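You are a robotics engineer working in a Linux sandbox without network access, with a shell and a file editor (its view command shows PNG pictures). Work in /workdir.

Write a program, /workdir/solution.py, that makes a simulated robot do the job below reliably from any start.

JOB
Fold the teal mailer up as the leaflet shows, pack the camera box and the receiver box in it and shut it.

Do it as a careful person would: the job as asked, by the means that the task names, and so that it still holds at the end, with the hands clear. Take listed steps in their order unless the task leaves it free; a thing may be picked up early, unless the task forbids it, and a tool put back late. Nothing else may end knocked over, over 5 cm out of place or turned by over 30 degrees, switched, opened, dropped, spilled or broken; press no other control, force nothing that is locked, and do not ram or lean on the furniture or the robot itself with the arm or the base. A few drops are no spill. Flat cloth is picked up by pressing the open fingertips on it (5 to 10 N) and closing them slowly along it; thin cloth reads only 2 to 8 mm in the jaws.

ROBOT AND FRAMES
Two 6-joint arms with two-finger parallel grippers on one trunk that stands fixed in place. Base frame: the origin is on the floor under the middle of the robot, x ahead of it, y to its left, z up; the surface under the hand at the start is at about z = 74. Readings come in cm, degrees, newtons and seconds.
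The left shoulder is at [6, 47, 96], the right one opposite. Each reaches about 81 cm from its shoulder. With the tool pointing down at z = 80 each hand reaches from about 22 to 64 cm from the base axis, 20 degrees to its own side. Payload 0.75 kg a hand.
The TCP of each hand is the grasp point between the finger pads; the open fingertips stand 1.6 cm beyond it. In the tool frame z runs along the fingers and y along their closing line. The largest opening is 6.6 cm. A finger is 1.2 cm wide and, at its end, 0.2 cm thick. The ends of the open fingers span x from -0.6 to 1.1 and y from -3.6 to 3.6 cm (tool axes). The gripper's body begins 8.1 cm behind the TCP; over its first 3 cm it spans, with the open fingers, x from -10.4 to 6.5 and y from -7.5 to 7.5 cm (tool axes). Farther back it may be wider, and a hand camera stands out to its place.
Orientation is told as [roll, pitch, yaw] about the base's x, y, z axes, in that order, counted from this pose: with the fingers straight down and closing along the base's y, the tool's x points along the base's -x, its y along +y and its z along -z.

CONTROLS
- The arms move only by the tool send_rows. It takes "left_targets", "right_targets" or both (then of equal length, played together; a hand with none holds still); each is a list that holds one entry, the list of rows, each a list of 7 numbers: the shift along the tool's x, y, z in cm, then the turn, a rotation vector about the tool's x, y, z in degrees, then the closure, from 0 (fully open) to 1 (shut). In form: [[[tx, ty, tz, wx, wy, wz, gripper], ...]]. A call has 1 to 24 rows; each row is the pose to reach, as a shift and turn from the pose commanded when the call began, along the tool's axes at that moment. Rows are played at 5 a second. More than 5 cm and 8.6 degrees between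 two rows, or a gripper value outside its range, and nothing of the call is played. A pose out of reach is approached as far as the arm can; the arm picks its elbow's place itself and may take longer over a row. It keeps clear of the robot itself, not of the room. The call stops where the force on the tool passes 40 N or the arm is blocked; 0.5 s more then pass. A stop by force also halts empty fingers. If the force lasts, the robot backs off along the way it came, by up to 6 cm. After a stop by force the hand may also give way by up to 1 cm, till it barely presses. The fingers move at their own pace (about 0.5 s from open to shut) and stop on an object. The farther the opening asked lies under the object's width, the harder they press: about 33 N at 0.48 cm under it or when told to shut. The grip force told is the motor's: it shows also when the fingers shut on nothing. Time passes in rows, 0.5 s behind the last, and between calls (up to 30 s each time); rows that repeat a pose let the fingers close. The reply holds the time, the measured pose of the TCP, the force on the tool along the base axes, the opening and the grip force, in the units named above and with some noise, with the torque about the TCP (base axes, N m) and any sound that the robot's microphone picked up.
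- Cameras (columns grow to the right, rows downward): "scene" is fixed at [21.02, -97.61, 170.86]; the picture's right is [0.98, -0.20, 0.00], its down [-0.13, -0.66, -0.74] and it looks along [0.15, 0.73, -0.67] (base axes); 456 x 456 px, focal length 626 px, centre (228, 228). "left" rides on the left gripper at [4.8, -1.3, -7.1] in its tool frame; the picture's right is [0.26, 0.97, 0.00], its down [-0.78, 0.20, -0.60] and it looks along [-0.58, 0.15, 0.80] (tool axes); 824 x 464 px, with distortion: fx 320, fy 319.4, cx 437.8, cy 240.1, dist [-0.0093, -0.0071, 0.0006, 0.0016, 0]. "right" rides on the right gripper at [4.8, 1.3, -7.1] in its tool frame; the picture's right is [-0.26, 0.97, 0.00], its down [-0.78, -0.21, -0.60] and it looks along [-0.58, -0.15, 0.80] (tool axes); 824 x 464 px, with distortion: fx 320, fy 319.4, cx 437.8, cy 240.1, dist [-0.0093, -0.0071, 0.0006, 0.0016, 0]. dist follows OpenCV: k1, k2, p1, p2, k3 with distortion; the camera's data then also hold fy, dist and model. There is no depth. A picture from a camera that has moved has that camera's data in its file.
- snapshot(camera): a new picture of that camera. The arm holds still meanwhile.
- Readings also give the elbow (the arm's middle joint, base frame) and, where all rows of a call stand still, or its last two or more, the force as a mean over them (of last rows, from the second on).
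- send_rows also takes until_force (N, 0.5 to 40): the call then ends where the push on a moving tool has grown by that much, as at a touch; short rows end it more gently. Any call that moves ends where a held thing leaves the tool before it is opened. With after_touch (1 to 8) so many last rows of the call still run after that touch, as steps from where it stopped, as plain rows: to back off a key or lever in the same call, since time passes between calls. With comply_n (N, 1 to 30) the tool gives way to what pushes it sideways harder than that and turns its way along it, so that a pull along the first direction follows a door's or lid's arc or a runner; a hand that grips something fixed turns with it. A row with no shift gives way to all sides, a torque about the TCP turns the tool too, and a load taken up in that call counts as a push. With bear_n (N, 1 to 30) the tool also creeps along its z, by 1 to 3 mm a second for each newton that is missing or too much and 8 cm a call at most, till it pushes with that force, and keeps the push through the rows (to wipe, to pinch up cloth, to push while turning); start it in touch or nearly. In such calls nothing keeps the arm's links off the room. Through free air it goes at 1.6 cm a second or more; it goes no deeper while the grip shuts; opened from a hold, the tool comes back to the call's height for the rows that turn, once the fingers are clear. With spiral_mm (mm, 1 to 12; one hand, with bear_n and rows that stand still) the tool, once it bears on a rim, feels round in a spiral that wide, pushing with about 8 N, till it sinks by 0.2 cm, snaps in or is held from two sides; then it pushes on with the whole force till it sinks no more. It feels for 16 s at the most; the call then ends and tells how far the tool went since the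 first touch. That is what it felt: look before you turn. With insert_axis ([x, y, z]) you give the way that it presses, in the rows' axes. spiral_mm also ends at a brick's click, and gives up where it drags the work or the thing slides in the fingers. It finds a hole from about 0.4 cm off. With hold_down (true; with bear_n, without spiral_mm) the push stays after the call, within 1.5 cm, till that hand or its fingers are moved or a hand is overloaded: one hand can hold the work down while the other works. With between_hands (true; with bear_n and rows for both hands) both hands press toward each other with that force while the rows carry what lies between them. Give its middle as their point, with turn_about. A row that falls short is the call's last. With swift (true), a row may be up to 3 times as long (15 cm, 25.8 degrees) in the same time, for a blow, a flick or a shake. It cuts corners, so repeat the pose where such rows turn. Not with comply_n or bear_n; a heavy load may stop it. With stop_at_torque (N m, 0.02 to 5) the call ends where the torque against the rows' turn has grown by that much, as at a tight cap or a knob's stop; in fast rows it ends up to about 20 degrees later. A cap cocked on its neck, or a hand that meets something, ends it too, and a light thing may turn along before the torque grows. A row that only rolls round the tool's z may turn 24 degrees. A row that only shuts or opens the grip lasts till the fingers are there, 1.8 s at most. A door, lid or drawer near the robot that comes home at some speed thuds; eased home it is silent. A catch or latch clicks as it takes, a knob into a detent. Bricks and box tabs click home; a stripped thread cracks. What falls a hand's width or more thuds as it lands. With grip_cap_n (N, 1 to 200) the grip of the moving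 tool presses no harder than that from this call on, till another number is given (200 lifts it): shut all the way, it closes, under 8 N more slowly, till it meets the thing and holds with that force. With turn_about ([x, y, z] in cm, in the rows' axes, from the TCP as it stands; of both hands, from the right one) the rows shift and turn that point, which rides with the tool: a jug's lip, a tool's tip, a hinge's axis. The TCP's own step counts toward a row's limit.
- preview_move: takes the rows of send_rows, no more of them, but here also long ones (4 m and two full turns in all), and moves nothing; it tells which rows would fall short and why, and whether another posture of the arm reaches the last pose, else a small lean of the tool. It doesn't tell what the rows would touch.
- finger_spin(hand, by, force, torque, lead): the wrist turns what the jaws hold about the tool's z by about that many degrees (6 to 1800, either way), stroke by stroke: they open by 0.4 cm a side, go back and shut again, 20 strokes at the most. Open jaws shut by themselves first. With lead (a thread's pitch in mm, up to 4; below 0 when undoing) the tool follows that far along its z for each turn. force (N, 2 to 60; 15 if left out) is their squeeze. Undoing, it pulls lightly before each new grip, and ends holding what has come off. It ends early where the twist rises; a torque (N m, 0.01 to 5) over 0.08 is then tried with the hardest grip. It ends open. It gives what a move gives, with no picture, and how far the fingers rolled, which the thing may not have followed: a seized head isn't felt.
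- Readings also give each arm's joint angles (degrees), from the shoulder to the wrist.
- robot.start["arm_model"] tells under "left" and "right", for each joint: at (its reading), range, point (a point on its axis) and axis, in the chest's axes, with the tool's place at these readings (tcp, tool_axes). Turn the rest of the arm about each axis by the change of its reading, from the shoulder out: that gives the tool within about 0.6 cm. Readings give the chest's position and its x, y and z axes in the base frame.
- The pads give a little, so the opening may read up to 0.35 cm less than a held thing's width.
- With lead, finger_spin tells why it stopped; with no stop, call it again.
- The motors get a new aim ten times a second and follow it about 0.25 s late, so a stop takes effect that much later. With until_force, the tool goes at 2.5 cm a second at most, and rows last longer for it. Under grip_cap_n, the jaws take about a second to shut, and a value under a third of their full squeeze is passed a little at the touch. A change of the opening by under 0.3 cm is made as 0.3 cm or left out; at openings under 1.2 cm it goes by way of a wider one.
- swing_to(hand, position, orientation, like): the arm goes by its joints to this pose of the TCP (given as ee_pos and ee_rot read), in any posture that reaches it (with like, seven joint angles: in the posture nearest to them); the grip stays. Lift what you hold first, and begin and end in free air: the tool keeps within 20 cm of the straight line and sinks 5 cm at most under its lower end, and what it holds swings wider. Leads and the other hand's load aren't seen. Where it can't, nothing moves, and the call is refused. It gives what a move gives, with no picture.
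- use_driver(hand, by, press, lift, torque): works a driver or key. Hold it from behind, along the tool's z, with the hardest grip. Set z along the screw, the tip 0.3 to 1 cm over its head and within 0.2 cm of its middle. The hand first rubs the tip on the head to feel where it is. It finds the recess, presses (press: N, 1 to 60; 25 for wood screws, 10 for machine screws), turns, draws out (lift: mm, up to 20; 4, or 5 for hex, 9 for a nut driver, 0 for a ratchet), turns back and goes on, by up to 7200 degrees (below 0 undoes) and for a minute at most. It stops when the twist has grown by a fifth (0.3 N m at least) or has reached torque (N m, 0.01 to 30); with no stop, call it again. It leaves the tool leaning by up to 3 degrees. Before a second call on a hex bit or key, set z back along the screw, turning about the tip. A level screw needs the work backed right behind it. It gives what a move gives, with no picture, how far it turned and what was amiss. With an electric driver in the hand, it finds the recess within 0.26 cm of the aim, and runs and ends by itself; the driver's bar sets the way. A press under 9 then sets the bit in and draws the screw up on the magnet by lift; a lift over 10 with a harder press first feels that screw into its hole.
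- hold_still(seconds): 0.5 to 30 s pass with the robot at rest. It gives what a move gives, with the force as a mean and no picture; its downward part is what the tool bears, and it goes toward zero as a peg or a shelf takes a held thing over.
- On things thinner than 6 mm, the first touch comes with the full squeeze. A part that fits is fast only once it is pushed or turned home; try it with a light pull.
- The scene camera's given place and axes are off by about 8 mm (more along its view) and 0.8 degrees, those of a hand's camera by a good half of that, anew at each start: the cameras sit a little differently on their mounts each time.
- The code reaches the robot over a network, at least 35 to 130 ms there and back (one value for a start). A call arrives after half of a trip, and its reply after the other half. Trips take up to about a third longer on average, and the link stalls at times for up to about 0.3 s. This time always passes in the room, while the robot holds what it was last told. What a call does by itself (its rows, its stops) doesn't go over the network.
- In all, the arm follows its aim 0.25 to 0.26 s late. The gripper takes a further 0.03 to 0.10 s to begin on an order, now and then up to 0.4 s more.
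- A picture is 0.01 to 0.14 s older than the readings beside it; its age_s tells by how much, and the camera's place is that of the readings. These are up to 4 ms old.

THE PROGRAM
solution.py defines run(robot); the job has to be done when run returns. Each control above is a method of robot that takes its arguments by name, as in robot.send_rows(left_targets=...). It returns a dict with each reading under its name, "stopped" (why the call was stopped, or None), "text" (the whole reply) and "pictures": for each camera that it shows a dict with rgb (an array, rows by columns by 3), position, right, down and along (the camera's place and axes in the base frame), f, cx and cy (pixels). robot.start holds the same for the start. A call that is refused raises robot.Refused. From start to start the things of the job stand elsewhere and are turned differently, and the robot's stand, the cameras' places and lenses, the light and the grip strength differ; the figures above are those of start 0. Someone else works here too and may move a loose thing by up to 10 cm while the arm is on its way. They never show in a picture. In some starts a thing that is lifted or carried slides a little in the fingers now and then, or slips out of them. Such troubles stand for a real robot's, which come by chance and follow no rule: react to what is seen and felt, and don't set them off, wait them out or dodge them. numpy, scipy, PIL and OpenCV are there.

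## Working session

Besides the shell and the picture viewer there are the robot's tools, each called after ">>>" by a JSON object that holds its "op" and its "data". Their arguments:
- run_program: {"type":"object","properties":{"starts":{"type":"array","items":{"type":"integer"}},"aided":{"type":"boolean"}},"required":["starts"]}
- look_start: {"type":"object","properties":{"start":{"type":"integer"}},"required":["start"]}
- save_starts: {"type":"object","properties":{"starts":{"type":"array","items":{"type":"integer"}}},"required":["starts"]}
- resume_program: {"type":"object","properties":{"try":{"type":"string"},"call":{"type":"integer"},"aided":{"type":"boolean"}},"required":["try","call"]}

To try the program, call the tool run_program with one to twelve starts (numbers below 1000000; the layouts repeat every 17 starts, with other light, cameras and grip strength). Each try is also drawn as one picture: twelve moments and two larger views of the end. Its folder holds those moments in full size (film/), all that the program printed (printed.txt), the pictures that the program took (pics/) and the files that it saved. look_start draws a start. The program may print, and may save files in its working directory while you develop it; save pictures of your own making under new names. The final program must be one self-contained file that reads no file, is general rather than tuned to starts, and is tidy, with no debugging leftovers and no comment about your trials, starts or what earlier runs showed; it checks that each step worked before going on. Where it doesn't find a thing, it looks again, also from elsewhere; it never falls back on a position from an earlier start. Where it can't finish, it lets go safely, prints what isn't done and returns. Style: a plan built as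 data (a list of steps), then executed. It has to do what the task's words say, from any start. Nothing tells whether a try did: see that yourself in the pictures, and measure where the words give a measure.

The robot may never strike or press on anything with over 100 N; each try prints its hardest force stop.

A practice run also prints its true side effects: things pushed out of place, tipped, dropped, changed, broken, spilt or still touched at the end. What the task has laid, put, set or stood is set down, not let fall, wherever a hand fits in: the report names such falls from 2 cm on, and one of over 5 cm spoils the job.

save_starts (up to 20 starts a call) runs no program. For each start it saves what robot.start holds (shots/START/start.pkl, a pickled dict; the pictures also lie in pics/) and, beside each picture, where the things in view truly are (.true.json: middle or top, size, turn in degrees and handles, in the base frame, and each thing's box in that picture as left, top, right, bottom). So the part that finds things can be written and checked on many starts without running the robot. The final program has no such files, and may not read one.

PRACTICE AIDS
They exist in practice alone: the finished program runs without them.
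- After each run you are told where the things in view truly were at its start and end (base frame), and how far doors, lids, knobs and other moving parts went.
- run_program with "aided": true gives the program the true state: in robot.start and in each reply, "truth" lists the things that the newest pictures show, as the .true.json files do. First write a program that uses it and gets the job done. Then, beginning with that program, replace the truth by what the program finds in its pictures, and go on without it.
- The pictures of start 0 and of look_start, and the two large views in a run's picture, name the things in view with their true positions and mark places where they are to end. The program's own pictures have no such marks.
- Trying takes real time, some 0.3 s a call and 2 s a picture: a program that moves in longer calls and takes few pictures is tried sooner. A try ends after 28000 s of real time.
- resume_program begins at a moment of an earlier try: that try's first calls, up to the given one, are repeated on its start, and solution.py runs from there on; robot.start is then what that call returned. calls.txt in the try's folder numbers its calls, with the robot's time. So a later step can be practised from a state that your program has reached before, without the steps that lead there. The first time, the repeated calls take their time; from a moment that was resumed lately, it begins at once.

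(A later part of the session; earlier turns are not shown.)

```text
start 25: the program ran to its end; ended at 1111 s after 540 calls; force stops 0; side effects: none; picture: runs/103_start25/film.png
truly, at the start (base frame, cm): teal mailer middle [34.1, -9.3, 74.1], turned -111.0 degrees; camera box middle [32.3, 27.1, 75.0], turned -23.0 degrees; teal mailer inside top [34.4, -9.4, 74.3], turned -111.0 degrees; receiver box middle [33.0, -40.9, 74.9], turned -27.0 degrees; teal mailer left outer wall middle [38.5, 2.4, 74.1], turned to -0.0 degrees (shut 90.0, open 0.0); teal mailer left front ear middle [30.1, 4.5, 74.1], turned to -0.0 degrees (shut 90.0, open 0.0); teal mailer left wall top middle [39.8, 5.6, 74.1], turned to 0.0 degrees (shut 90.0, open 0.0); teal mailer left inner wall middle [41.0, 8.8, 74.1], turned to 0.0 degrees (shut 90.0, open 0.0); teal mailer left back ear middle [46.3, -1.7, 74.1], turned to 0.0 degrees (shut 90.0, open 0.0); teal mailer front wall middle [25.9, -6.2, 74.1], turned to 0.0 degrees (shut 90.0, open 0.0); teal mailer back wall middle [42.3, -12.5, 74.1], turned to -0.0 degrees (shut 90.0, open 0.0); teal mailer right back ear middle [38.1, -23.1, 74.1], turned to 0.0 degrees (shut 90.0, open 0.0); teal mailer right wall top middle [28.4, -24.2, 74.1], turned to 0.0 degrees (shut 90.0, open 0.0); teal mailer right inner wall middle [27.1, -27.4, 74.1], turned to 0.0 degrees (shut 90.0, open 0.0); teal mailer right outer wall middle [29.6, -21.0, 74.1], turned to -0.0 degrees (shut 90.0, open 0.0); teal mailer right lid wing middle [46.6, -25.4, 74.1], turned to 0.0 degrees (shut 90.0, open 0.0)
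truly, at the end (base frame, cm): teal mailer right wall top middle [40.2, -9.3, 80.4], turned to 93.4 degrees (shut 90.0, open 0.0); teal mailer left wall top middle [39.7, 8.8, 80.4], turned to 93.3 degrees (shut 90.0, open 0.0); teal mailer right lid wing middle [40.3, -8.5, 77.9], turned to 89.0 degrees (shut 90.0, open 0.0); teal mailer right outer wall middle [40.2, -9.6, 77.3], turned to 89.6 degrees (shut 90.0, open 0.0); teal mailer left lid wing middle [39.8, 8.0, 77.9], turned to 88.8 degrees (shut 90.0, open 0.0); teal mailer left outer wall middle [39.7, 9.1, 77.3], turned to 89.6 degrees (shut 90.0, open 0.0); teal mailer right inner wall middle [40.2, -8.9, 77.3], turned to 86.0 degrees (shut 90.0, open 0.0); teal mailer left inner wall middle [39.7, 8.4, 77.3], turned to 86.2 degrees (shut 90.0, open 0.0); teal mailer lid middle [40.0, -0.2, 80.2], turned to 91.5 degrees (shut 90.0, open 0.0); teal mailer front wall middle [34.3, -0.4, 77.3], turned to 89.3 degrees (shut 90.0, open 0.0); teal mailer tuck flap middle [34.6, -0.4, 77.2], turned to 88.1 degrees (shut 90.0, open 0.0); teal mailer back wall middle [45.5, -0.1, 77.3], turned to 90.9 degrees (shut 90.0, open 0.0)
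truly, parts that move: teal mailer left outer wall turns from 90 (shut) to 0 (open) degrees: -0 at the start, -1.3 to 91.1 on the way, 89.6 at the end; teal mailer left front ear turns from 90 (shut) to 0 (open) degrees: -0 at the start, -47.8 to 141.9 on the way, 89.5 at the end; teal mailer left wall top turns from 90 (shut) to 0 (open) degrees: 0 at the start, -1.5 to 94.6 on the way, 93.3 at the end; teal mailer left inner wall turns from 90 (shut) to 0 (open) degrees: 0 at the start, 0 to 109.5 on the way, 86.2 at the end; teal mailer left back ear turns from 90 (shut) to 0 (open) degrees: 0 at the start, -76.8 to 142.2 on the way, 89.5 at the end; teal mailer front wall turns from 90 (shut) to 0 (open) degrees: 0 at the start, 0 to 150.3 on the way, 89.3 at the end; teal mailer back wall turns from 90 (shut) to 0 (open) degrees: -0 at the start, -0 to 142.5 on the way, 90.9 at the end; teal mailer right back ear turns from 90 (shut) to 0 (open) degrees: 0 at the start, -13.8 to 142 on the way, 89.5 at the end

start 26: the program ran to its end; ended at 1149 s after 584 calls; force stops 0; side effects: none; picture: runs/103_start26/film.png
truly, at the start (base frame, cm): teal mailer middle [38.5, -7.4, 74.1], turned -127.0 degrees; camera box middle [35.0, 30.0, 75.0], turned 111.0 degrees; teal mailer inside top [38.9, -7.7, 74.3], turned -127.0 degrees; receiver box middle [41.2, -36.3, 74.9], turned -154.0 degrees; teal mailer left front ear middle [38.4, 7.0, 74.1], turned to -0.0 degrees (shut 90.0, open 0.0); teal mailer front wall middle [31.5, -2.2, 74.1], turned to 0.0 degrees (shut 90.0, open 0.0); teal mailer right back ear middle [38.6, -21.8, 74.1], turned to 0.0 degrees (shut 90.0, open 0.0); teal mailer left outer wall middle [46.0, 2.6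, 74.1], turned to -0.0 degrees (shut 90.0, open 0.0); teal mailer right outer wall middle [31.1, -17.5, 74.1], turned to -0.0 degrees (shut 90.0, open 0.0); teal mailer right wall top middle [29.0, -20.3, 74.1], turned to 0.0 degrees (shut 90.0, open 0.0); teal mailer left wall top middle [48.1, 5.4, 74.1], turned to 0.0 degrees (shut 90.0, open 0.0); teal mailer right inner wall middle [27.0, -23.0, 74.1], turned to 0.0 degrees (shut 90.0, open 0.0); teal mailer left inner wall middle [50.1, 8.1, 74.1], turned to 0.0 degrees (shut 90.0, open 0.0); teal mailer right lid wing middle [46.3, -26.3, 74.1], turned to 0.0 degrees (shut 90.0, open 0.0); teal mailer back wall middle [45.6, -12.7, 74.1], turned to -0.0 degrees (shut 90.0, open 0.0); teal mailer right front ear middle [24.7, -11.5, 74.1], turned to -0.0 degrees (shut 90.0, open 0.0)
truly, at the end (base frame, cm): teal mailer middle [40.8, -2.0, 74.1], turned -91.0 degrees; camera box middle [41.1, 1.6, 75.3], turned -2.0 degrees; teal mailer inside top [41.2, -2.0, 74.3], turned -91.0 degrees; receiver box middle [41.4, -5.0, 75.2], turned -2.0 degrees; teal mailer left lid wing middle [41.3, 6.3, 83.1], turned to 87.4 degrees (shut 90.0, open 0.0); teal mailer right lid wing middle [40.9, -10.3, 83.1], turned to 87.5 degrees (shut 90.0, open 0.0); teal mailer left wall top middle [41.1, 7.0, 80.4], turned to 92.9 degrees (shut 90.0, open 0.0); teal mailer right wall top middle [40.6, -11.0, 80.4], turned to 93.6 degrees (shut 90.0, open 0.0); teal mailer tuck flap middle [36.6, -1.9, 87.9], turned to 66.9 degrees (shut 90.0, open 0.0); teal mailer left outer wall middle [41.1, 7.3, 77.3], turned to 89.6 degrees (shut 90.0, open 0.0); teal mailer left inner wall middle [41.1, 6.6, 77.3], turned to 86.5 degrees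 (shut 90.0, open 0.0); teal mailer lid middle [42.9, -2.1, 84.6], turned to 40.3 degrees (shut 90.0, open 0.0); teal mailer right outer wall middle [40.6, -11.4, 77.3], turned to 89.6 degrees (shut 90.0, open 0.0); teal mailer right inner wall middle [40.6, -10.6, 77.3], turned to 85.7 degrees (shut 90.0, open 0.0); teal mailer back wall middle [46.5, -2.1, 77.3], turned to 90.4 degrees (shut 90.0, open 0.0); teal mailer front wall middle [35.2, -1.9, 77.3], turned to 89.9 degrees (shut 90.0, open 0.0)
truly, parts that move: teal mailer left front ear turns from 90 (shut) to 0 (open) degrees: -0 at the start, -47.5 to 142.1 on the way, 89.5 at the end; teal mailer front wall turns from 90 (shut) to 0 (open) degrees: 0 at the start, 0 to 150.7 on the way, 89.9 at the end; teal mailer right back ear turns from 90 (shut) to 0 (open) degrees: 0 at the start, -13.4 to 140.4 on the way, 89.5 at the end; teal mailer left outer wall turns from 90 (shut) to 0 (open) degrees: -0 at the start, -1.1 to 90.8 on the way, 89.6 at the end; teal mailer right outer wall turns from 90 (shut) to 0 (open) degrees: -0 at the start, -13.8 to 90.4 on the way, 89.6 at the end; teal mailer right wall top turns from 90 (shut) to 0 (open) degrees: 0 at the start, -0.6 to 98.2 on the way, 93.6 at the end; teal mailer left wall top turns from 90 (shut) to 0 (open) degrees: 0 at the start, -1.6 to 94.7 on the way, 92.9 at the end; teal mailer right inner wall turns from 90 (shut) to 0 (open) degrees: 0 at the start, 0 to 104.6 on the way, 85.7 at the end

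start 27: the program ran to its end; ended at 1261 s after 636 calls; force stops 0; side effects: none; picture: runs/103_start27/film.png
truly, at the start (base frame, cm): teal mailer middle [41.2, 12.7, 74.1], turned -63.0 degrees; camera box middle [34.0, 41.5, 75.0], turned 169.0 degrees; teal mailer inside top [41.5, 12.9, 74.3], turned -63.0 degrees; receiver box middle [36.0, -25.4, 74.9], turned -67.0 degrees; teal mailer left back ear middle [43.7, 26.9, 74.1], turned to 0.0 degrees (shut 90.0, open 0.0); teal mailer left wall top middle [33.9, 27.0, 74.1], turned to 0.0 degrees (shut 90.0, open 0.0); teal mailer left inner wall middle [32.4, 30.0, 74.1], turned to 0.0 degrees (shut 90.0, open 0.0); teal mailer left lid wing middle [52.0, 30.0, 74.1], turned to 0.0 degrees (shut 90.0, open 0.0); teal mailer left outer wall middle [35.5, 23.9, 74.1], turned to -0.0 degrees (shut 90.0, open 0.0); teal mailer back wall middle [49.0, 16.7, 74.1], turned to -0.0 degrees (shut 90.0, open 0.0); teal mailer right front ear middle [38.7, -1.4, 74.1], turned to -0.0 degrees (shut 90.0, open 0.0); teal mailer front wall middle [33.4, 8.8, 74.1], turned to 0.0 degrees (shut 90.0, open 0.0); teal mailer lid middle [56.7, 20.6, 74.1], turned to -0.0 degrees (shut 90.0, open 0.0); teal mailer left front ear middle [28.2, 19.1, 74.1], turned to -0.0 degrees (shut 90.0, open 0.0); teal mailer right outer wall middle [46.8, 1.6, 74.1], turned to -0.0 degrees (shut 90.0, open 0.0); teal mailer tuck flap middle [64.1, 24.4, 74.1], turned to -0.0 degrees (shut 90.0, open 0.0)
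truly, at the end (base frame, cm): teal mailer middle [40.7, -2.0, 74.1], turned -93.0 degrees; camera box middle [41.0, 1.3, 75.3], turned -2.0 degrees; teal mailer inside top [41.1, -2.1, 74.3], turned -93.0 degrees; receiver box middle [40.8, -5.2, 75.2], turned 177.0 degrees; teal mailer left lid wing middle [41.5, 6.2, 83.4], turned to 87.1 degrees (shut 90.0, open 0.0); teal mailer right lid wing middle [40.7, -10.4, 83.4], turned to 87.1 degrees (shut 90.0, open 0.0); teal mailer left wall top middle [41.2, 7.0, 80.4], turned to 92.8 degrees (shut 90.0, open 0.0); teal mailer right wall top middle [40.3, -11.1, 80.4], turned to 93.1 degrees (shut 90.0, open 0.0); teal mailer tuck flap middle [36.9, -1.9, 88.4], turned to 65.5 degrees (shut 90.0, open 0.0); teal mailer left outer wall middle [41.2, 7.3, 77.3], turned to 89.6 degrees (shut 90.0, open 0.0); teal mailer left inner wall middle [41.2, 6.6, 77.3], turned to 86.5 degrees (shut 90.0, open 0.0); teal mailer lid middle [42.9, -2.2, 84.8], turned to 37.6 degrees (shut 90.0, open 0.0); teal mailer right outer wall middle [40.3, -11.4, 77.3], turned to 89.6 degrees (shut 90.0, open 0.0); teal mailer right inner wall middle [40.3, -10.7, 77.3], turned to 86.2 degrees (shut 90.0, open 0.0); teal mailer back wall middle [46.4, -2.3, 77.3], turned to 90.4 degrees (shut 90.0, open 0.0); teal mailer front wall middle [35.1, -1.8, 77.3], turned to 89.8 degrees (shut 90.0, open 0.0)
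truly, parts that move: teal mailer left back ear turns from 90 (shut) to 0 (open) degrees: 0 at the start, -76.1 to 141.5 on the way, 89.5 at the end; teal mailer left wall top turns from 90 (shut) to 0 (open) degrees: 0 at the start, -0.7 to 94.5 on the way, 92.8 at the end; teal mailer left inner wall turns from 90 (shut) to 0 (open) degrees: 0 at the start, 0 to 109.3 on the way, 86.5 at the end; teal mailer left lid wing turns from 90 (shut) to 0 (open) degrees: 0 at the start, 0 to 92.1 on the way, 87.1 at the end; teal mailer left outer wall turns from 90 (shut) to 0 (open) degrees: -0 at the start, -0.6 to 90.4 on the way, 89.6 at the end; teal mailer back wall turns from 90 (shut) to 0 (open) degrees: -0 at the start, -0.1 to 141.9 on the way, 90.4 at the end; teal mailer right front ear turns from 90 (shut) to 0 (open) degrees: -0 at the start, -38.9 to 142.3 on the way, 89.5 at the end; teal mailer front wall turns from 90 (shut) to 0 (open) degrees: 0 at the start, 0 to 151 on the way, 89.8 at the end

start 28: the program ran to its end; ended at 251 s after 153 calls; force stops 0; side effects: none; picture: runs/103_start28/film.png
truly, at the start (base frame, cm): teal mailer middle [35.5, 3.8, 74.1], turned -59.0 degrees; camera box middle [33.8, 33.1, 75.0], turned -118.0 degrees; teal mailer inside top [35.9, 4.0, 74.3], turned -59.0 degrees; receiver box middle [32.0, -27.2, 74.9], turned -146.0 degrees; teal mailer right front ear middle [34.0, -10.6, 74.1], turned to -0.0 degrees (shut 90.0, open 0.0); teal mailer right outer wall middle [42.0, -7.0, 74.1], turned to -0.0 degrees (shut 90.0, open 0.0); teal mailer right wall top middle [43.8, -9.9, 74.1], turned to 0.0 degrees (shut 90.0, open 0.0); teal mailer right inner wall middle [45.5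, -12.9, 74.1], turned to 0.0 degrees (shut 90.0, open 0.0); teal mailer front wall middle [28.0, -0.7, 74.1], turned to 0.0 degrees (shut 90.0, open 0.0); teal mailer left outer wall middle [29.1, 14.5, 74.1], turned to -0.0 degrees (shut 90.0, open 0.0); teal mailer left wall top middle [27.3, 17.5, 74.1], turned to 0.0 degrees (shut 90.0, open 0.0); teal mailer left back ear middle [37.1, 18.1, 74.1], turned to 0.0 degrees (shut 90.0, open 0.0); teal mailer left inner wall middle [25.6, 20.4, 74.1], turned to 0.0 degrees (shut 90.0, open 0.0); teal mailer left front ear middle [22.2, 9.2, 74.1], turned to -0.0 degrees (shut 90.0, open 0.0); teal mailer back wall middle [43.1, 8.3, 74.1], turned to -0.0 degrees (shut 90.0, open 0.0); teal mailer right back ear middle [48.9, -1.6, 74.1], turned to 0.0 degrees (shut 90.0, open 0.0)
truly, at the end (base frame, cm): teal mailer middle [35.5, 3.8, 74.1], turned -59.0 degrees; camera box middle [33.8, 33.1, 75.0], turned -118.0 degrees; teal mailer inside top [35.9, 4.0, 74.3], turned -59.0 degrees; receiver box middle [32.0, -27.2, 74.9], turned -146.0 degrees; teal mailer left inner wall middle [25.6, 20.4, 74.1], turned to 0.0 degrees (shut 90.0, open 0.0); teal mailer left wall top middle [27.3, 17.5, 74.1], turned to 0.0 degrees (shut 90.0, open 0.0); teal mailer left back ear middle [37.1, 18.1, 74.1], turned to 0.0 degrees (shut 90.0, open 0.0); teal mailer left outer wall middle [29.1, 14.5, 74.1], turned to -0.0 degrees (shut 90.0, open 0.0); teal mailer left lid wing middle [45.1, 21.8, 74.1], turned to 0.0 degrees (shut 90.0, open 0.0)
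truly, parts that move: teal mailer right front ear turns from 90 (shut) to 0 (open) degrees: -0 at the start, -0 to -0 on the way, -0 at the end; teal mailer right outer wall turns from 90 (shut) to 0 (open) degrees: -0 at the start, -0 to -0 on the way, -0 at the end; teal mailer right wall top turns from 90 (shut) to 0 (open) degrees: 0 at the start, 0 to 0 on the way, 0 at the end; teal mailer right inner wall turns from 90 (shut) to 0 (open) degrees: 0 at the start, 0 to 0 on the way, 0 at the end; teal mailer front wall turns from 90 (shut) to 0 (open) degrees: 0 at the start, 0 to 0 on the way, 0 at the end; teal mailer left outer wall turns from 90 (shut) to 0 (open) degrees: -0 at the start, -0 to -0 on the way, -0 at the end; teal mailer left wall top turns from 90 (shut) to 0 (open) degrees: 0 at the start, 0 to 0 on the way, 0 at the end; teal mailer left back ear turns from 90 (shut) to 0 (open) degrees: 0 at the start, 0 to 0 on the way, 0 at the end

start 29: the program ran to its end; ended at 1094 s after 531 calls; force stops 0; side effects: none; picture: runs/103_start29/film.png
truly, at the start (base frame, cm): teal mailer middle [31.2, -6.6, 74.1], turned -70.0 degrees; camera box middle [39.5, 19.8, 75.0], turned 120.0 degrees; teal mailer inside top [31.6, -6.5, 74.3], turned -70.0 degrees; receiver box middle [31.6, -33.2, 74.9], turned 1.0 degrees; teal mailer left outer wall middle [27.0, 5.2, 74.1], turned to -0.0 degrees (shut 90.0, open 0.0); teal mailer left wall top middle [25.8, 8.5, 74.1], turned to 0.0 degrees (shut 90.0, open 0.0); teal mailer left inner wall middle [24.7, 11.7, 74.1], turned to 0.0 degrees (shut 90.0, open 0.0); teal mailer left back ear middle [35.5, 7.2, 74.1], turned to 0.0 degrees (shut 90.0, open 0.0); teal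 mailer right wall top middle [36.6, -21.6, 74.1], turned to 0.0 degrees (shut 90.0, open 0.0); teal mailer right inner wall middle [37.8, -24.9, 74.1], turned to 0.0 degrees (shut 90.0, open 0.0); teal mailer left front ear middle [19.2, 1.3, 74.1], turned to -0.0 degrees (shut 90.0, open 0.0); teal mailer right outer wall middle [35.5, -18.4, 74.1], turned to -0.0 degrees (shut 90.0, open 0.0); teal mailer right front ear middle [27.0, -20.3, 74.1], turned to -0.0 degrees (shut 90.0, open 0.0); teal mailer back wall middle [39.5, -3.6, 74.1], turned to -0.0 degrees (shut 90.0, open 0.0); teal mailer left lid wing middle [44.1, 9.2, 74.1], turned to 0.0 degrees (shut 90.0, open 0.0); teal mailer right back ear middle [43.3, -14.5, 74.1], turned to 0.0 degrees (shut 90.0, open 0.0)
truly, at the end (base frame, cm): teal mailer right wall top middle [41.0, -9.6, 80.4], turned to 93.4 degrees (shut 90.0, open 0.0); teal mailer left wall top middle [40.6, 8.4, 80.4], turned to 93.1 degrees (shut 90.0, open 0.0); teal mailer right lid wing middle [41.1, -8.9, 77.9], turned to 89.0 degrees (shut 90.0, open 0.0); teal mailer right outer wall middle [41.0, -10.0, 77.3], turned to 89.6 degrees (shut 90.0, open 0.0); teal mailer left outer wall middle [40.6, 8.7, 77.3], turned to 89.6 degrees (shut 90.0, open 0.0); teal mailer left lid wing middle [40.7, 7.6, 77.9], turned to 88.8 degrees (shut 90.0, open 0.0); teal mailer right inner wall middle [41.0, -9.3, 77.3], turned to 86.0 degrees (shut 90.0, open 0.0); teal mailer left inner wall middle [40.6, 8.0, 77.3], turned to 86.4 degrees (shut 90.0, open 0.0); teal mailer lid middle [40.8, -0.6, 80.2], turned to 91.5 degrees (shut 90.0, open 0.0); teal mailer front wall middle [35.1, -0.8, 77.3], turned to 89.3 degrees (shut 90.0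, open 0.0); teal mailer tuck flap middle [35.4, -0.8, 77.2], turned to 88.1 degrees (shut 90.0, open 0.0); teal mailer back wall middle [46.4, -0.5, 77.3], turned to 90.9 degrees (shut 90.0, open 0.0)
truly, parts that move: teal mailer left outer wall turns from 90 (shut) to 0 (open) degrees: -0 at the start, -1 to 91.1 on the way, 89.6 at the end; teal mailer left wall top turns from 90 (shut) to 0 (open) degrees: 0 at the start, -0.7 to 94.6 on the way, 93.1 at the end; teal mailer left inner wall turns from 90 (shut) to 0 (open) degrees: 0 at the start, 0 to 110.2 on the way, 86.4 at the end; teal mailer left back ear turns from 90 (shut) to 0 (open) degrees: 0 at the start, -76.3 to 143.4 on the way, 89.5 at the end; teal mailer right wall top turns from 90 (shut) to 0 (open) degrees: 0 at the start, -0.7 to 99.2 on the way, 93.4 at the end; teal mailer right inner wall turns from 90 (shut) to 0 (open) degrees: 0 at the start, -0.4 to 103.6 on the way, 86 at the end; teal mailer left front ear turns from 90 (shut) to 0 (open) degrees: -0 at the start, -44.9 to 141.3 on the way, 89.5 at the end; teal mailer right outer wall turns from 90 (shut) to 0 (open) degrees: -0 at the start, -11.2 to 90.4 on the way, 89.6 at the end

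start 31: the program ran to its end; ended at 855 s after 413 calls; force stops 1, the hardest at 40 N; side effects: none; picture: runs/103_start31/film.png
truly, at the start (base frame, cm): teal mailer middle [31.6, 2.2, 74.1], turned -128.0 degrees; camera box middle [36.0, 37.3, 75.0], turned 158.0 degrees; teal mailer inside top [31.9, 1.9, 74.3], turned -128.0 degrees; receiver box middle [36.6, -32.0, 74.9], turned -101.0 degrees; teal mailer left front ear middle [31.9, 16.6, 74.1], turned to -0.0 degrees (shut 90.0, open 0.0); teal mailer right back ear middle [31.4, -12.2, 74.1], turned to 0.0 degrees (shut 90.0, open 0.0); teal mailer left wall top middle [41.5, 14.8, 74.1], turned to 0.0 degrees (shut 90.0, open 0.0); teal mailer left inner wall middle [43.6, 17.5, 74.1], turned to 0.0 degrees (shut 90.0, open 0.0); teal mailer left outer wall middle [39.3, 12.0, 74.1], turned to -0.0 degrees (shut 90.0, open 0.0); teal mailer right lid wing middle [38.9, -16.9, 74.1], turned to 0.0 degrees (shut 90.0, open 0.0); teal mailer back wall middle [38.6, -3.2, 74.1], turned to -0.0 degrees (shut 90.0, open 0.0); teal mailer right outer wall middle [23.9, -7.7, 74.1], turned to -0.0 degrees (shut 90.0, open 0.0); teal mailer right wall top middle [21.8, -10.4, 74.1], turned to 0.0 degrees (shut 90.0, open 0.0); teal mailer lid middle [45.4, -8.6, 74.1], turned to -0.0 degrees (shut 90.0, open 0.0); teal mailer right inner wall middle [19.7, -13.1, 74.1], turned to 0.0 degrees (shut 90.0, open 0.0); teal mailer left back ear middle [45.5, 5.9, 74.1], turned to 0.0 degrees (shut 90.0, open 0.0)
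truly, at the end (base frame, cm): teal mailer middle [35.3, 31.0, 74.1], turned 120.0 degrees; receiver box middle [36.0, -43.0, 74.9], turned 180.0 degrees; teal mailer tuck flap middle [30.0, 28.0, 94.2], turned to -0.2 degrees (shut 90.0, open 0.0); teal mailer left lid wing middle [35.5, 19.0, 86.0], turned to -0.0 degrees (shut 90.0, open 0.0); teal mailer lid middle [30.2, 28.1, 85.9], turned to -0.6 degrees (shut 90.0, open 0.0); teal mailer left wall top middle [39.8, 23.2, 80.5], turned to 90.1 degrees (shut 90.0, open 0.0); teal mailer back wall middle [30.4, 28.2, 77.3], turned to 89.1 degrees (shut 90.0, open 0.0); teal mailer left inner wall middle [39.6, 23.5, 77.4], turned to 89.3 degrees (shut 90.0, open 0.0); teal mailer left outer wall middle [40.0, 22.9, 77.3], turned to 89.6 degrees (shut 90.0, open 0.0); teal mailer front wall middle [40.3, 33.9, 77.3], turned to 89.4 degrees (shut 90.0, open 0.0); teal mailer right inner wall middle [31.0, 38.5, 77.5], turned to 98.9 degrees (shut 90.0, open 0.0); teal mailer right outer wall middle [30.7, 39.1, 77.3], turned to 89.6 degrees (shut 90.0, open 0.0)
truly, parts that move: teal mailer left front ear turns from 90 (shut) to 0 (open) degrees: -0 at the start, -45.6 to 143.3 on the way, 89.5 at the end; teal mailer right back ear turns from 90 (shut) to 0 (open) degrees: 0 at the start, -10.4 to 145.3 on the way, 89.5 at the end; teal mailer left wall top turns from 90 (shut) to 0 (open) degrees: 0 at the start, -1.1 to 91.6 on the way, 90.1 at the end; teal mailer left inner wall turns from 90 (shut) to 0 (open) degrees: 0 at the start, 0 to 110.5 on the way, 89.3 at the end; teal mailer left outer wall turns from 90 (shut) to 0 (open) degrees: -0 at the start, -0.4 to 90.4 on the way, 89.6 at the end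; teal mailer right lid wing turns from 90 (shut) to 0 (open) degrees: 0 at the start, 0 to 0.1 on the way, 0.1 at the end; teal mailer back wall turns from 90 (shut) to 0 (open) degrees: -0 at the start, -0.1 to 141.2 on the way, 89.1 at the end; teal mailer right outer wall turns from 90 (shut) to 0 (open) degrees: -0 at the start, -7.4 to 90.4 on the way, 89.6 at the end
```

```bash
cd /workdir && for s in 19 20 26 27 28 31; do echo "== $s"; grep -E "RETRY|STOP|NOTE|MARK" runs/103_start$s/out.txt | cut -c1-220 | tail -40; done
```

```text
== 19
MARK s0 call 43 t=72 
MARK s1 call 57 t=94 
MARK s2 call 74 t=121 
MARK s3 call 78 t=124 
MARK s4 call 89 t=141 
MARK s5 call 125 t=238 LBe=-35 F=3 B=83
MARK s6 call 137 t=257 LBe=-34 F=3 B=80
MARK s7 call 173 t=358 LFe=-5 RFe=-21 LBe=-36 F=90 B=82
MARK s8 call 185 t=374 LFe=-5 RFe=-21 LBe=-36 F=90 B=82
MARK s9 call 225 t=472 LFe=82 RFe=-21 LBe=84 F=87 B=83
MARK s10 call 263 t=570 LFe=82 RFe=85 LBe=84 RBe=85 F=88 B=84
RETRY Trouble at 'roll the left wall over its ears': the side wall's tabs did not click.
RETRY Trouble at 'roll the left wall over its ears': the inner wall did not go home.
RETRY Trouble at 'roll the left wall over its ears': the side wall's tabs did not click.
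== 20
MARK s0 call 43 t=74 
MARK s1 call 59 t=101 
MARK s2 call 73 t=127 
MARK s3 call 77 t=130 
MARK s4 call 89 t=149 
MARK s5 call 124 t=248 LBe=-35 B=83
MARK s6 call 136 t=266 LBe=-34 B=79
MARK s7 call 173 t=369 LFe=-5 RFe=-21 LBe=-37 F=90 B=82
MARK s8 call 185 t=385 LFe=-6 RFe=-21 LBe=-38 F=90 B=82
MARK s9 call 227 t=486 LFe=80 RFe=-21 LBe=85 F=88 B=84
MARK s10 call 267 t=586 LFe=80 RFe=84 LBe=85 RBe=86 F=87 B=84
   NOTE 312 heard : click, click
MARK s11 call 323 t=696 Lo=90 Lt=94 Li=86 LFe=90 RFe=84 LBe=90 RBe=85 F=88 B=88
   NOTE 370 heard : click, click
MARK s12 call 381 t=810 Lo=90 Lt=93 Li=86 Ro=90 Rt=93 Ri=86 LFe=90 RFe=90 LBe=90 RBe=90 F=89 B=89
MARK s13 call 393 t=826 Lo=90 Lt=93 Li=86 Ro=90 Rt=93 Ri=86 LFe=90 RFe=90 LBe=90 RBe=90 F=90 B=89
MARK s14 call 425 t=879 Lo=90 Lt=93 Li=86 Ro=90 Rt=93 Ri=86 LFe=90 RFe=90 LBe=90 RBe=90 F=90 B=89
MARK s15 call 457 t=931 Lo=90 Lt=93 Li=86 Ro=90 Rt=93 Ri=86 LFe=90 RFe=90 LBe=90 RBe=90 F=90 B=89
MARK s16 call 461 t=934 Lo=90 Lt=93 Li=86 Ro=90 Rt=93 Ri=86 LFe=90 RFe=90 LBe=90 RBe=90 F=90 B=89
MARK s17 call 477 t=973 Lo=90 Lt=93 Li=86 Ro=90 Rt=93 Ri=86 LFe=90 RFe=90 LBe=90 RBe=90 F=90 B=92 Lid=39 Lw=87 Rw=88
   NOTE 508 stopped in row 4 (right hand) : the held thing left the tool; the commanded pose is now the measured one
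   STOP 508 stopped in row 4 (right hand): the held thing left the tool; the commanded pose is now the measured one
RETRY Trouble at 'fold the tuck flap in and shut the lid': a move was cut short: stopped in row 4 (right hand): the held thing left the tool; the commanded pose is now the measured one.
RETRY Trouble at 'fold the tuck flap in and shut the lid': the fingers missed the card.
RETRY Trouble at 'fold the tuck flap in and shut the lid': the fingers missed the card.
== 26
MARK s0 call 43 t=74 
MARK s1 call 59 t=101 
MARK s2 call 74 t=123 
MARK s3 call 78 t=126 
RETRY Trouble at 'lay the mailer square': the mailer did not slide to its place.
MARK s4 call 114 t=173 
MARK s5 call 149 t=271 LBe=-35 B=83
MARK s6 call 161 t=290 LBe=-34 B=79
MARK s7 call 198 t=393 LFe=-5 RFe=-20 LBe=-36 F=90 B=82
MARK s8 call 210 t=410 LFe=-5 RFe=-20 LBe=-36 F=90 B=82
MARK s9 call 250 t=510 LFe=84 RFe=-20 LBe=85 F=88 B=84
MARK s10 call 287 t=608 LFe=84 RFe=80 LBe=85 RBe=83 F=87 B=84
   NOTE 333 heard : click, click
MARK s11 call 344 t=720 Lo=90 Lt=94 Li=86 LFe=90 RFe=80 LBe=90 RBe=83 F=88 B=88
   NOTE 391 heard : click, click
MARK s12 call 403 t=834 Lo=90 Lt=93 Li=86 Ro=90 Rt=95 Ri=86 LFe=90 RFe=90 LBe=90 RBe=90 F=89 B=89
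MARK s13 call 415 t=852 Lo=90 Lt=93 Li=86 Ro=90 Rt=94 Ri=86 LFe=90 RFe=90 LBe=90 RBe=90 F=90 B=89
MARK s14 call 446 t=903 Lo=90 Lt=93 Li=86 Ro=90 Rt=94 Ri=86 LFe=90 RFe=90 LBe=90 RBe=90 F=90 B=89
MARK s15 call 478 t=955 Lo=90 Lt=93 Li=86 Ro=90 Rt=94 Ri=86 LFe=90 RFe=90 LBe=90 RBe=90 F=90 B=89
MARK s16 call 482 t=958 Lo=90 Lt=93 Li=86 Ro=90 Rt=94 Ri=86 LFe=90 RFe=90 LBe=90 RBe=90 F=90 B=89
MARK s17 call 499 t=998 Lo=90 Lt=93 Li=86 Ro=90 Rt=94 Ri=86 LFe=90 RFe=90 LBe=90 RBe=90 F=90 B=89 Lid=40 Lw=87 Rw=88
   NOTE 530 stopped in row 4 (right hand) : the held thing left the tool; the commanded pose is now the measured one
   STOP 530 stopped in row 4 (right hand): the held thing left the tool; the commanded pose is now the measured one
RETRY Trouble at 'fold the tuck flap in and shut the lid': a move was cut short: stopped in row 4 (right hand): the held thing left the tool; the commanded pose is now the measured one.
RETRY Trouble at 'fold the tuck flap in and shut the lid': the fingers missed the card.
RETRY Trouble at 'fold the tuck flap in and shut the lid': the fingers missed the card.
== 27
MARK s0 call 43 t=74 
MARK s1 call 47 t=81 
MARK s2 call 61 t=106 
MARK s3 call 65 t=109 
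RETRY Trouble at 'lay the mailer square': the mailer did not slide to its place.
MARK s4 call 102 t=157 
MARK s5 call 136 t=256 LBe=-35 B=83
MARK s6 call 148 t=275 LBe=-34 B=79
MARK s7 call 184 t=377 LFe=-5 RFe=-20 LBe=-36 F=91 B=83
MARK s8 call 196 t=394 LFe=-5 RFe=-20 LBe=-37 F=90 B=83
MARK s9 call 238 t=496 LFe=80 RFe=-20 LBe=84 F=87 B=83
MARK s10 call 280 t=599 LFe=80 RFe=84 LBe=84 RBe=86 F=89 B=83
   NOTE 329 heard : click, click
MARK s11 call 340 t=714 Lo=90 Lt=93 Li=86 LFe=90 RFe=84 LBe=90 RBe=85 F=88 B=88
RETRY Trouble at 'roll the right wall over its ears': the side wall's tabs did not click.
   NOTE 449 heard : click, click
MARK s12 call 461 t=950 Lo=90 Lt=93 Li=86 Ro=90 Rt=93 Ri=86 LFe=90 RFe=90 LBe=90 RBe=90 F=89 B=89
MARK s13 call 473 t=967 Lo=90 Lt=93 Li=86 Ro=90 Rt=93 Ri=86 LFe=90 RFe=90 LBe=90 RBe=90 F=90 B=89
MARK s14 call 503 t=1018 Lo=90 Lt=93 Li=86 Ro=90 Rt=93 Ri=86 LFe=90 RFe=90 LBe=90 RBe=90 F=90 B=89
MARK s15 call 534 t=1070 Lo=90 Lt=93 Li=86 Ro=90 Rt=93 Ri=86 LFe=90 RFe=90 LBe=90 RBe=90 F=90 B=89
MARK s16 call 538 t=1073 Lo=90 Lt=93 Li=86 Ro=90 Rt=93 Ri=86 LFe=90 RFe=90 LBe=90 RBe=90 F=90 B=89
MARK s17 call 555 t=1112 Lo=90 Lt=93 Li=86 Ro=90 Rt=93 Ri=86 LFe=90 RFe=90 LBe=90 RBe=90 F=90 B=92 Lid=39 Lw=87 Rw=88
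   NOTE 585 stopped in row 4 (right hand) : the held thing left the tool; the commanded pose is now the measured one
   STOP 585 stopped in row 4 (right hand): the held thing left the tool; the commanded pose is now the measured one
RETRY Trouble at 'fold the tuck flap in and shut the lid': a move was cut short: stopped in row 4 (right hand): the held thing left the tool; the commanded pose is now the measured one.
RETRY Trouble at 'fold the tuck flap in and shut the lid': the fingers missed the card.
RETRY Trouble at 'fold the tuck flap in and shut the lid': the fingers missed the card.
== 28
RETRY Trouble at 'find the flat mailer': the pictures of the flat mailer do not agree.
RETRY Trouble at 'find the flat mailer': the pictures of the flat mailer do not agree.
RETRY Trouble at 'find the flat mailer': the pictures of the flat mailer do not agree.
== 31
MARK s0 call 43 t=74 
MARK s1 call 60 t=100 
MARK s2 call 76 t=127 
MARK s3 call 80 t=130 
MARK s4 call 92 t=149 
MARK s5 call 126 t=247 LBe=-36 B=82
MARK s6 call 137 t=265 LBe=-34 B=79
MARK s7 call 173 t=367 LFe=-4 RFe=-18 LBe=-39 F=88 B=80
MARK s8 call 184 t=383 LFe=-4 RFe=-18 LBe=-38 F=89 B=80
MARK s9 call 224 t=484 LFe=85 RFe=-18 LBe=85 F=88 B=82
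MARK s10 call 260 t=581 LFe=85 RFe=86 LBe=85 RBe=86 F=89 B=83
   NOTE 307 heard : click, click
MARK s11 call 317 t=694 Lo=90 Lt=90 Li=89 LFe=90 RFe=85 LBe=90 RBe=86 F=88 B=88
RETRY Trouble at 'roll the right wall over its ears': the inner wall did not go home.
   NOTE 375 heard : click, click
   NOTE 377 stopped in row 4 (left hand) : the force on the tool passed its limit at 40 N (the readings are from after the stop); the commanded
   STOP 377 stopped in row 4 (left hand): the force on the tool passed its limit at 40 N (the readings are from after the stop); the commanded pose is now the measured one
   NOTE 388 heard : thud
RETRY Trouble at 'roll the right wall over its ears': the mailer does not look as it should.
RETRY Trouble at 'roll the right wall over its ears': a pose is out of the right arm's reach.
```

```bash
cd /workdir && cat src/g_shut.py && diff old/src_100/g_shut.py src/g_shut.py
```

```text
# ----------------------------------------------------------------------------------- shutting

LID_HINGE = vec(5.65, 0, 6.45)


class Closer(Packer):

    def on_lid(self, lid, along, across=0.0):
        """A point on the lid when it is so far shut, and the lid's axes."""
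        self.mailer.folds["lid"] = lid
        axes = ry(-90 - lid)
        return LID_HINGE + axes @ vec(along, across, 0), axes

    def enter_wings(self):
        """Pinch both wings, fold them in, and lead them by the lid into the tray."""
        def pinching(side, lid, angle, opening=0.0, back=0.0, thrust=0.0):
            self.mailer.folds["wing", side] = angle
            point, axes = self.on_lid(lid, 7.15 + 1.05 * side, 8.17)
            wing = axes @ rx(angle)
            hand = wing @ rz(10 - 2 * side) @ tool(180, 90, -90)
            return goal(point + 2.5 * wing[:, 1] - back * hand[:, 2], hand, opening, push=-thrust * axes[:, 0])

        def pinch(*states, **options):
            plans = {LEFT: [], RIGHT: []}
            for state in states:
                for side, goals in plans.items():
                    goals.append(pinching(side, *state))
            self.both(plans, **options)
            self.note("wing %s" % (np.round(state),), LEFT)
            self.note("", RIGHT)

        folds = self.mailer.folds
        found = folds["lid"], (folds["wing", LEFT] + folds["wing", RIGHT]) / 2
        self.approach({side: pinching(side, *found, 3, 4) for side in self.arms}, above=2)
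        pinch((*found, 3), (*found, 0.8), found, step=1, dwell=2)
        self.check_pinch(LEFT, RIGHT)
        pinch(*[(*state, 0, 0, 2) for state in np.linspace(found, (0, 93), 20)[1:]], dwell=2)
        pinch(*[(a, 93, 0, 0, 3) for a in range(3, 59, 3)], dwell=1)
        self.robot.hold_still(seconds=10)
        pinch(*[(a, 91, 0, 0, 2) for a in range(55, 39, -5)], dwell=1)
        pinch((40, 90, 1.2), dwell=2)
        pinch((38, 90, 1.2, 4.5), dwell=1)
        self.rise(LEFT, RIGHT, by=(-2, 8, 0))
        self.note("off")

    def on_tuck(self, lid, angle, reach, across):
        """A point on the tuck flap, and the flap's axes."""
        self.mailer.folds["tuck"] = angle
        point, axes = self.on_lid(lid, 11.05, across)
        tuck = axes @ ry(-angle)
        return point + reach * tuck[:, 0], tuck

    def hold_ridge(self, side, force=13):
        down = goal((0.3, 8.95, 6.65), tool(-108, 26, -108), 0)
        self.approach({side: down._replace(point=down.point + (0, 3, 2.5))}, above=4)
        self.go(side, down._replace(point=down.point + (0, 0.4, 1.2)), down, down._replace(push=-force * vec(0.08, 0.28, 1)), step=0.5, dwell=1)
        self.note("ridge", side)

    def crease_tuck(self, side):
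        """Pinch the tuck flap from the side and crease it, while the other hand holds the tray."""
        def pinching(lid, angle, opening=0.0, back=0.0, thrust=0.0):
            point, tuck = self.on_tuck(lid, angle, 2.8, 6.5 + back)
            return goal(point, tuck @ tool(-90, 90, 90), opening, push=ry(-90 - lid) @ vec(-thrust, 0, 0))

        found = self.mailer.folds["lid"], self.mailer.folds["tuck"]
        self.approach({side: pinching(*found, 5, 4)}, above=0)
        self.go(side, pinching(*found, 5), pinching(*found, 0.8), pinching(*found), step=1, dwell=2)
        self.note("shut", side)
        self.check_pinch(side)
        self.go(side, *[pinching(lid, a, thrust=2 + a / 30) for lid, a in np.linspace(found, (40, 108), 22)], dwell=1)
        self.note("tuck", side)
        self.note("", -side)
        self.robot.hold_still(seconds=10)
        self.go(side, *[pinching(40, a) for a in range(100, 59, -5)], dwell=1)
        self.note("back", side)
        self.go(side, pinching(40, 60, 1.5), pinching(40, 60, 1.5, 5))
        self.note("out", side)

    def enter_tuck(self, side):
        """Straddle the lid's front corner: one finger folds the tuck flap under, and the other presses
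        the lid down until it is shut."""
        def straddling(lid, angle, gap=0.0, folding=0.0, closing=0.0):
            face, tuck = self.on_tuck(lid, angle, 3.0, -1.5)
            top, axes = self.on_lid(lid, 8.3, -1.5)
            face, top = face - CARD / 2 * tuck[:, 2], top - (CARD / 2 + gap) * axes[:, 2]
            span = top - face
            hand = ry(-np.degrees(np.arctan2(span[2], span[0]))) @ tool(-90, 20, 0)
            return goal((face + top) / 2, hand, np.linalg.norm(span), lowest_tip(hand), folding * tuck[:, 2] + closing * axes[:, 2])

        def pressing(lid, force, lean):
            top, axes = self.on_lid(lid, 8.3, -1.5)
            hand = ry(-lean) @ tool(-90, 20, 0)
            return goal(top - CARD / 2 * axes[:, 2], hand, OPEN, lowest_tip(hand, OPEN / 2), force * axes[:, 2])

        first = straddling(43, 58, 2.2)
        self.approach({side: first._replace(point=first.point + 1.5 * EZ)}, above=2)
        for state in ((43, 60, 2.2, 0.5), (44, 75, 1.5, 2), (46, 90, 0.7, 3, 0.5), (48, 105, 0, 4, 1.5), (52, 116, 0, 5, 2.5),
                      (57, 116, 0, 5, 3), (62, 115, 0, 5, 3), (69, 110, 0, 4, 3)):
            self.go(side, straddling(*state), step=0.3, dwell=1)
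            self.note("push %d %d" % state[:2], side)
            self.note("", -side)
        self.go(side, pressing(70, 3, 20), step=0.4, dwell=1)
        self.note("off", side)
        for state in ((80, 4, 12), (90, 6, 8), (90, 14, 8)):
            self.go(side, pressing(*state), step=0.4, dwell=1)
            self.note("press", side)
        self.robot.hold_still(seconds=5)
        self.rise(side)
        self.note("off")
        self.rise(-side, by=(0, 3, 6))
31c31,32
<             self.note("wing %s" % (state,), LEFT), self.note("", RIGHT)
---
>             self.note("wing %s" % (np.round(state),), LEFT)
>             self.note("", RIGHT)
33,34c34,37
<         self.approach({side: pinching(side, 0, 0, 3, 4) for side in self.arms}, above=2)
<         pinch((0, 0, 3), (0, 0, 0.8), (0, 0), step=1, dwell=2)
---
>         folds = self.mailer.folds
>         found = folds["lid"], (folds["wing", LEFT] + folds["wing", RIGHT]) / 2
>         self.approach({side: pinching(side, *found, 3, 4) for side in self.arms}, above=2)
>         pinch((*found, 3), (*found, 0.8), found, step=1, dwell=2)
36,39c39,40
<         for stop in (48, 93):
<             pinch(*[(0, a, 0, 0, 2) for a in range(stop - 40, stop + 1, 5)], dwell=1)
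<         for stop in (18, 38, 58):
<             pinch(*[(a, 93, 0, 0, 3) for a in range(stop - 15, stop + 1, 5)], dwell=1)
---
>         pinch(*[(*state, 0, 0, 2) for state in np.linspace(found, (0, 93), 20)[1:]], dwell=2)
>         pinch(*[(a, 93, 0, 0, 3) for a in range(3, 59, 3)], dwell=1)
62c63
<         def pinching(angle, opening=0.0, back=0.0, thrust=0.0):
---
>         def pinching(lid, angle, opening=0.0, back=0.0, thrust=0.0):
66,68c67,69
<         lid = self.mailer.folds["lid"]
<         self.approach({side: pinching(0, 5, 4)}, above=0)
<         self.go(side, pinching(0, 5), pinching(0, 0.8), pinching(0), step=1, dwell=2)
---
>         found = self.mailer.folds["lid"], self.mailer.folds["tuck"]
>         self.approach({side: pinching(*found, 5, 4)}, above=0)
>         self.go(side, pinching(*found, 5), pinching(*found, 0.8), pinching(*found), step=1, dwell=2)
71,73c72,74
<         for first in (0, 54):
<             self.go(side, *[pinching(a, thrust=2 + a / 30) for a in np.linspace(first, first + 54, 11)], dwell=1)
<             self.note("tuck", side), self.note("", -side)
---
>         self.go(side, *[pinching(lid, a, thrust=2 + a / 30) for lid, a in np.linspace(found, (40, 108), 22)], dwell=1)
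>         self.note("tuck", side)
>         self.note("", -side)
75c76
<         self.go(side, *[pinching(a) for a in range(100, 59, -5)], dwell=1)
---
>         self.go(side, *[pinching(40, a) for a in range(100, 59, -5)], dwell=1)
77c78
<         self.go(side, pinching(60, 1.5), pinching(60, 1.5, 5))
---
>         self.go(side, pinching(40, 60, 1.5), pinching(40, 60, 1.5, 5))
101c102,103
<             self.note("push %d %d" % state[:2], side), self.note("", -side)
---
>             self.note("push %d %d" % state[:2], side)
>             self.note("", -side)
111,124d112
< 
<     def shift_tray(self, place):
<         """Take the tray by a side wall and draw it to a new place."""
<         def gripping(height, opening):
<             return goal((-2, 9, height), tool(0, 8, 180), opening)
< 
<         side = LEFT if self.mailer.place[1] > 0 else RIGHT
<         self.approach({side: gripping(8, 3.5)})
<         self.go(side, gripping(5, 3.5), gripping(5, 0.7), step=1, dwell=3)
<         self.note("grip", side)
<         self.mailer.place = vec(*place)
<         self.go(side, gripping(5, 0.7), step=1, swing=3, dwell=1)
<         self.go(side, gripping(5, 3), gripping(11, 3), step=1.5)
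<         self.note("shifted", side)
```

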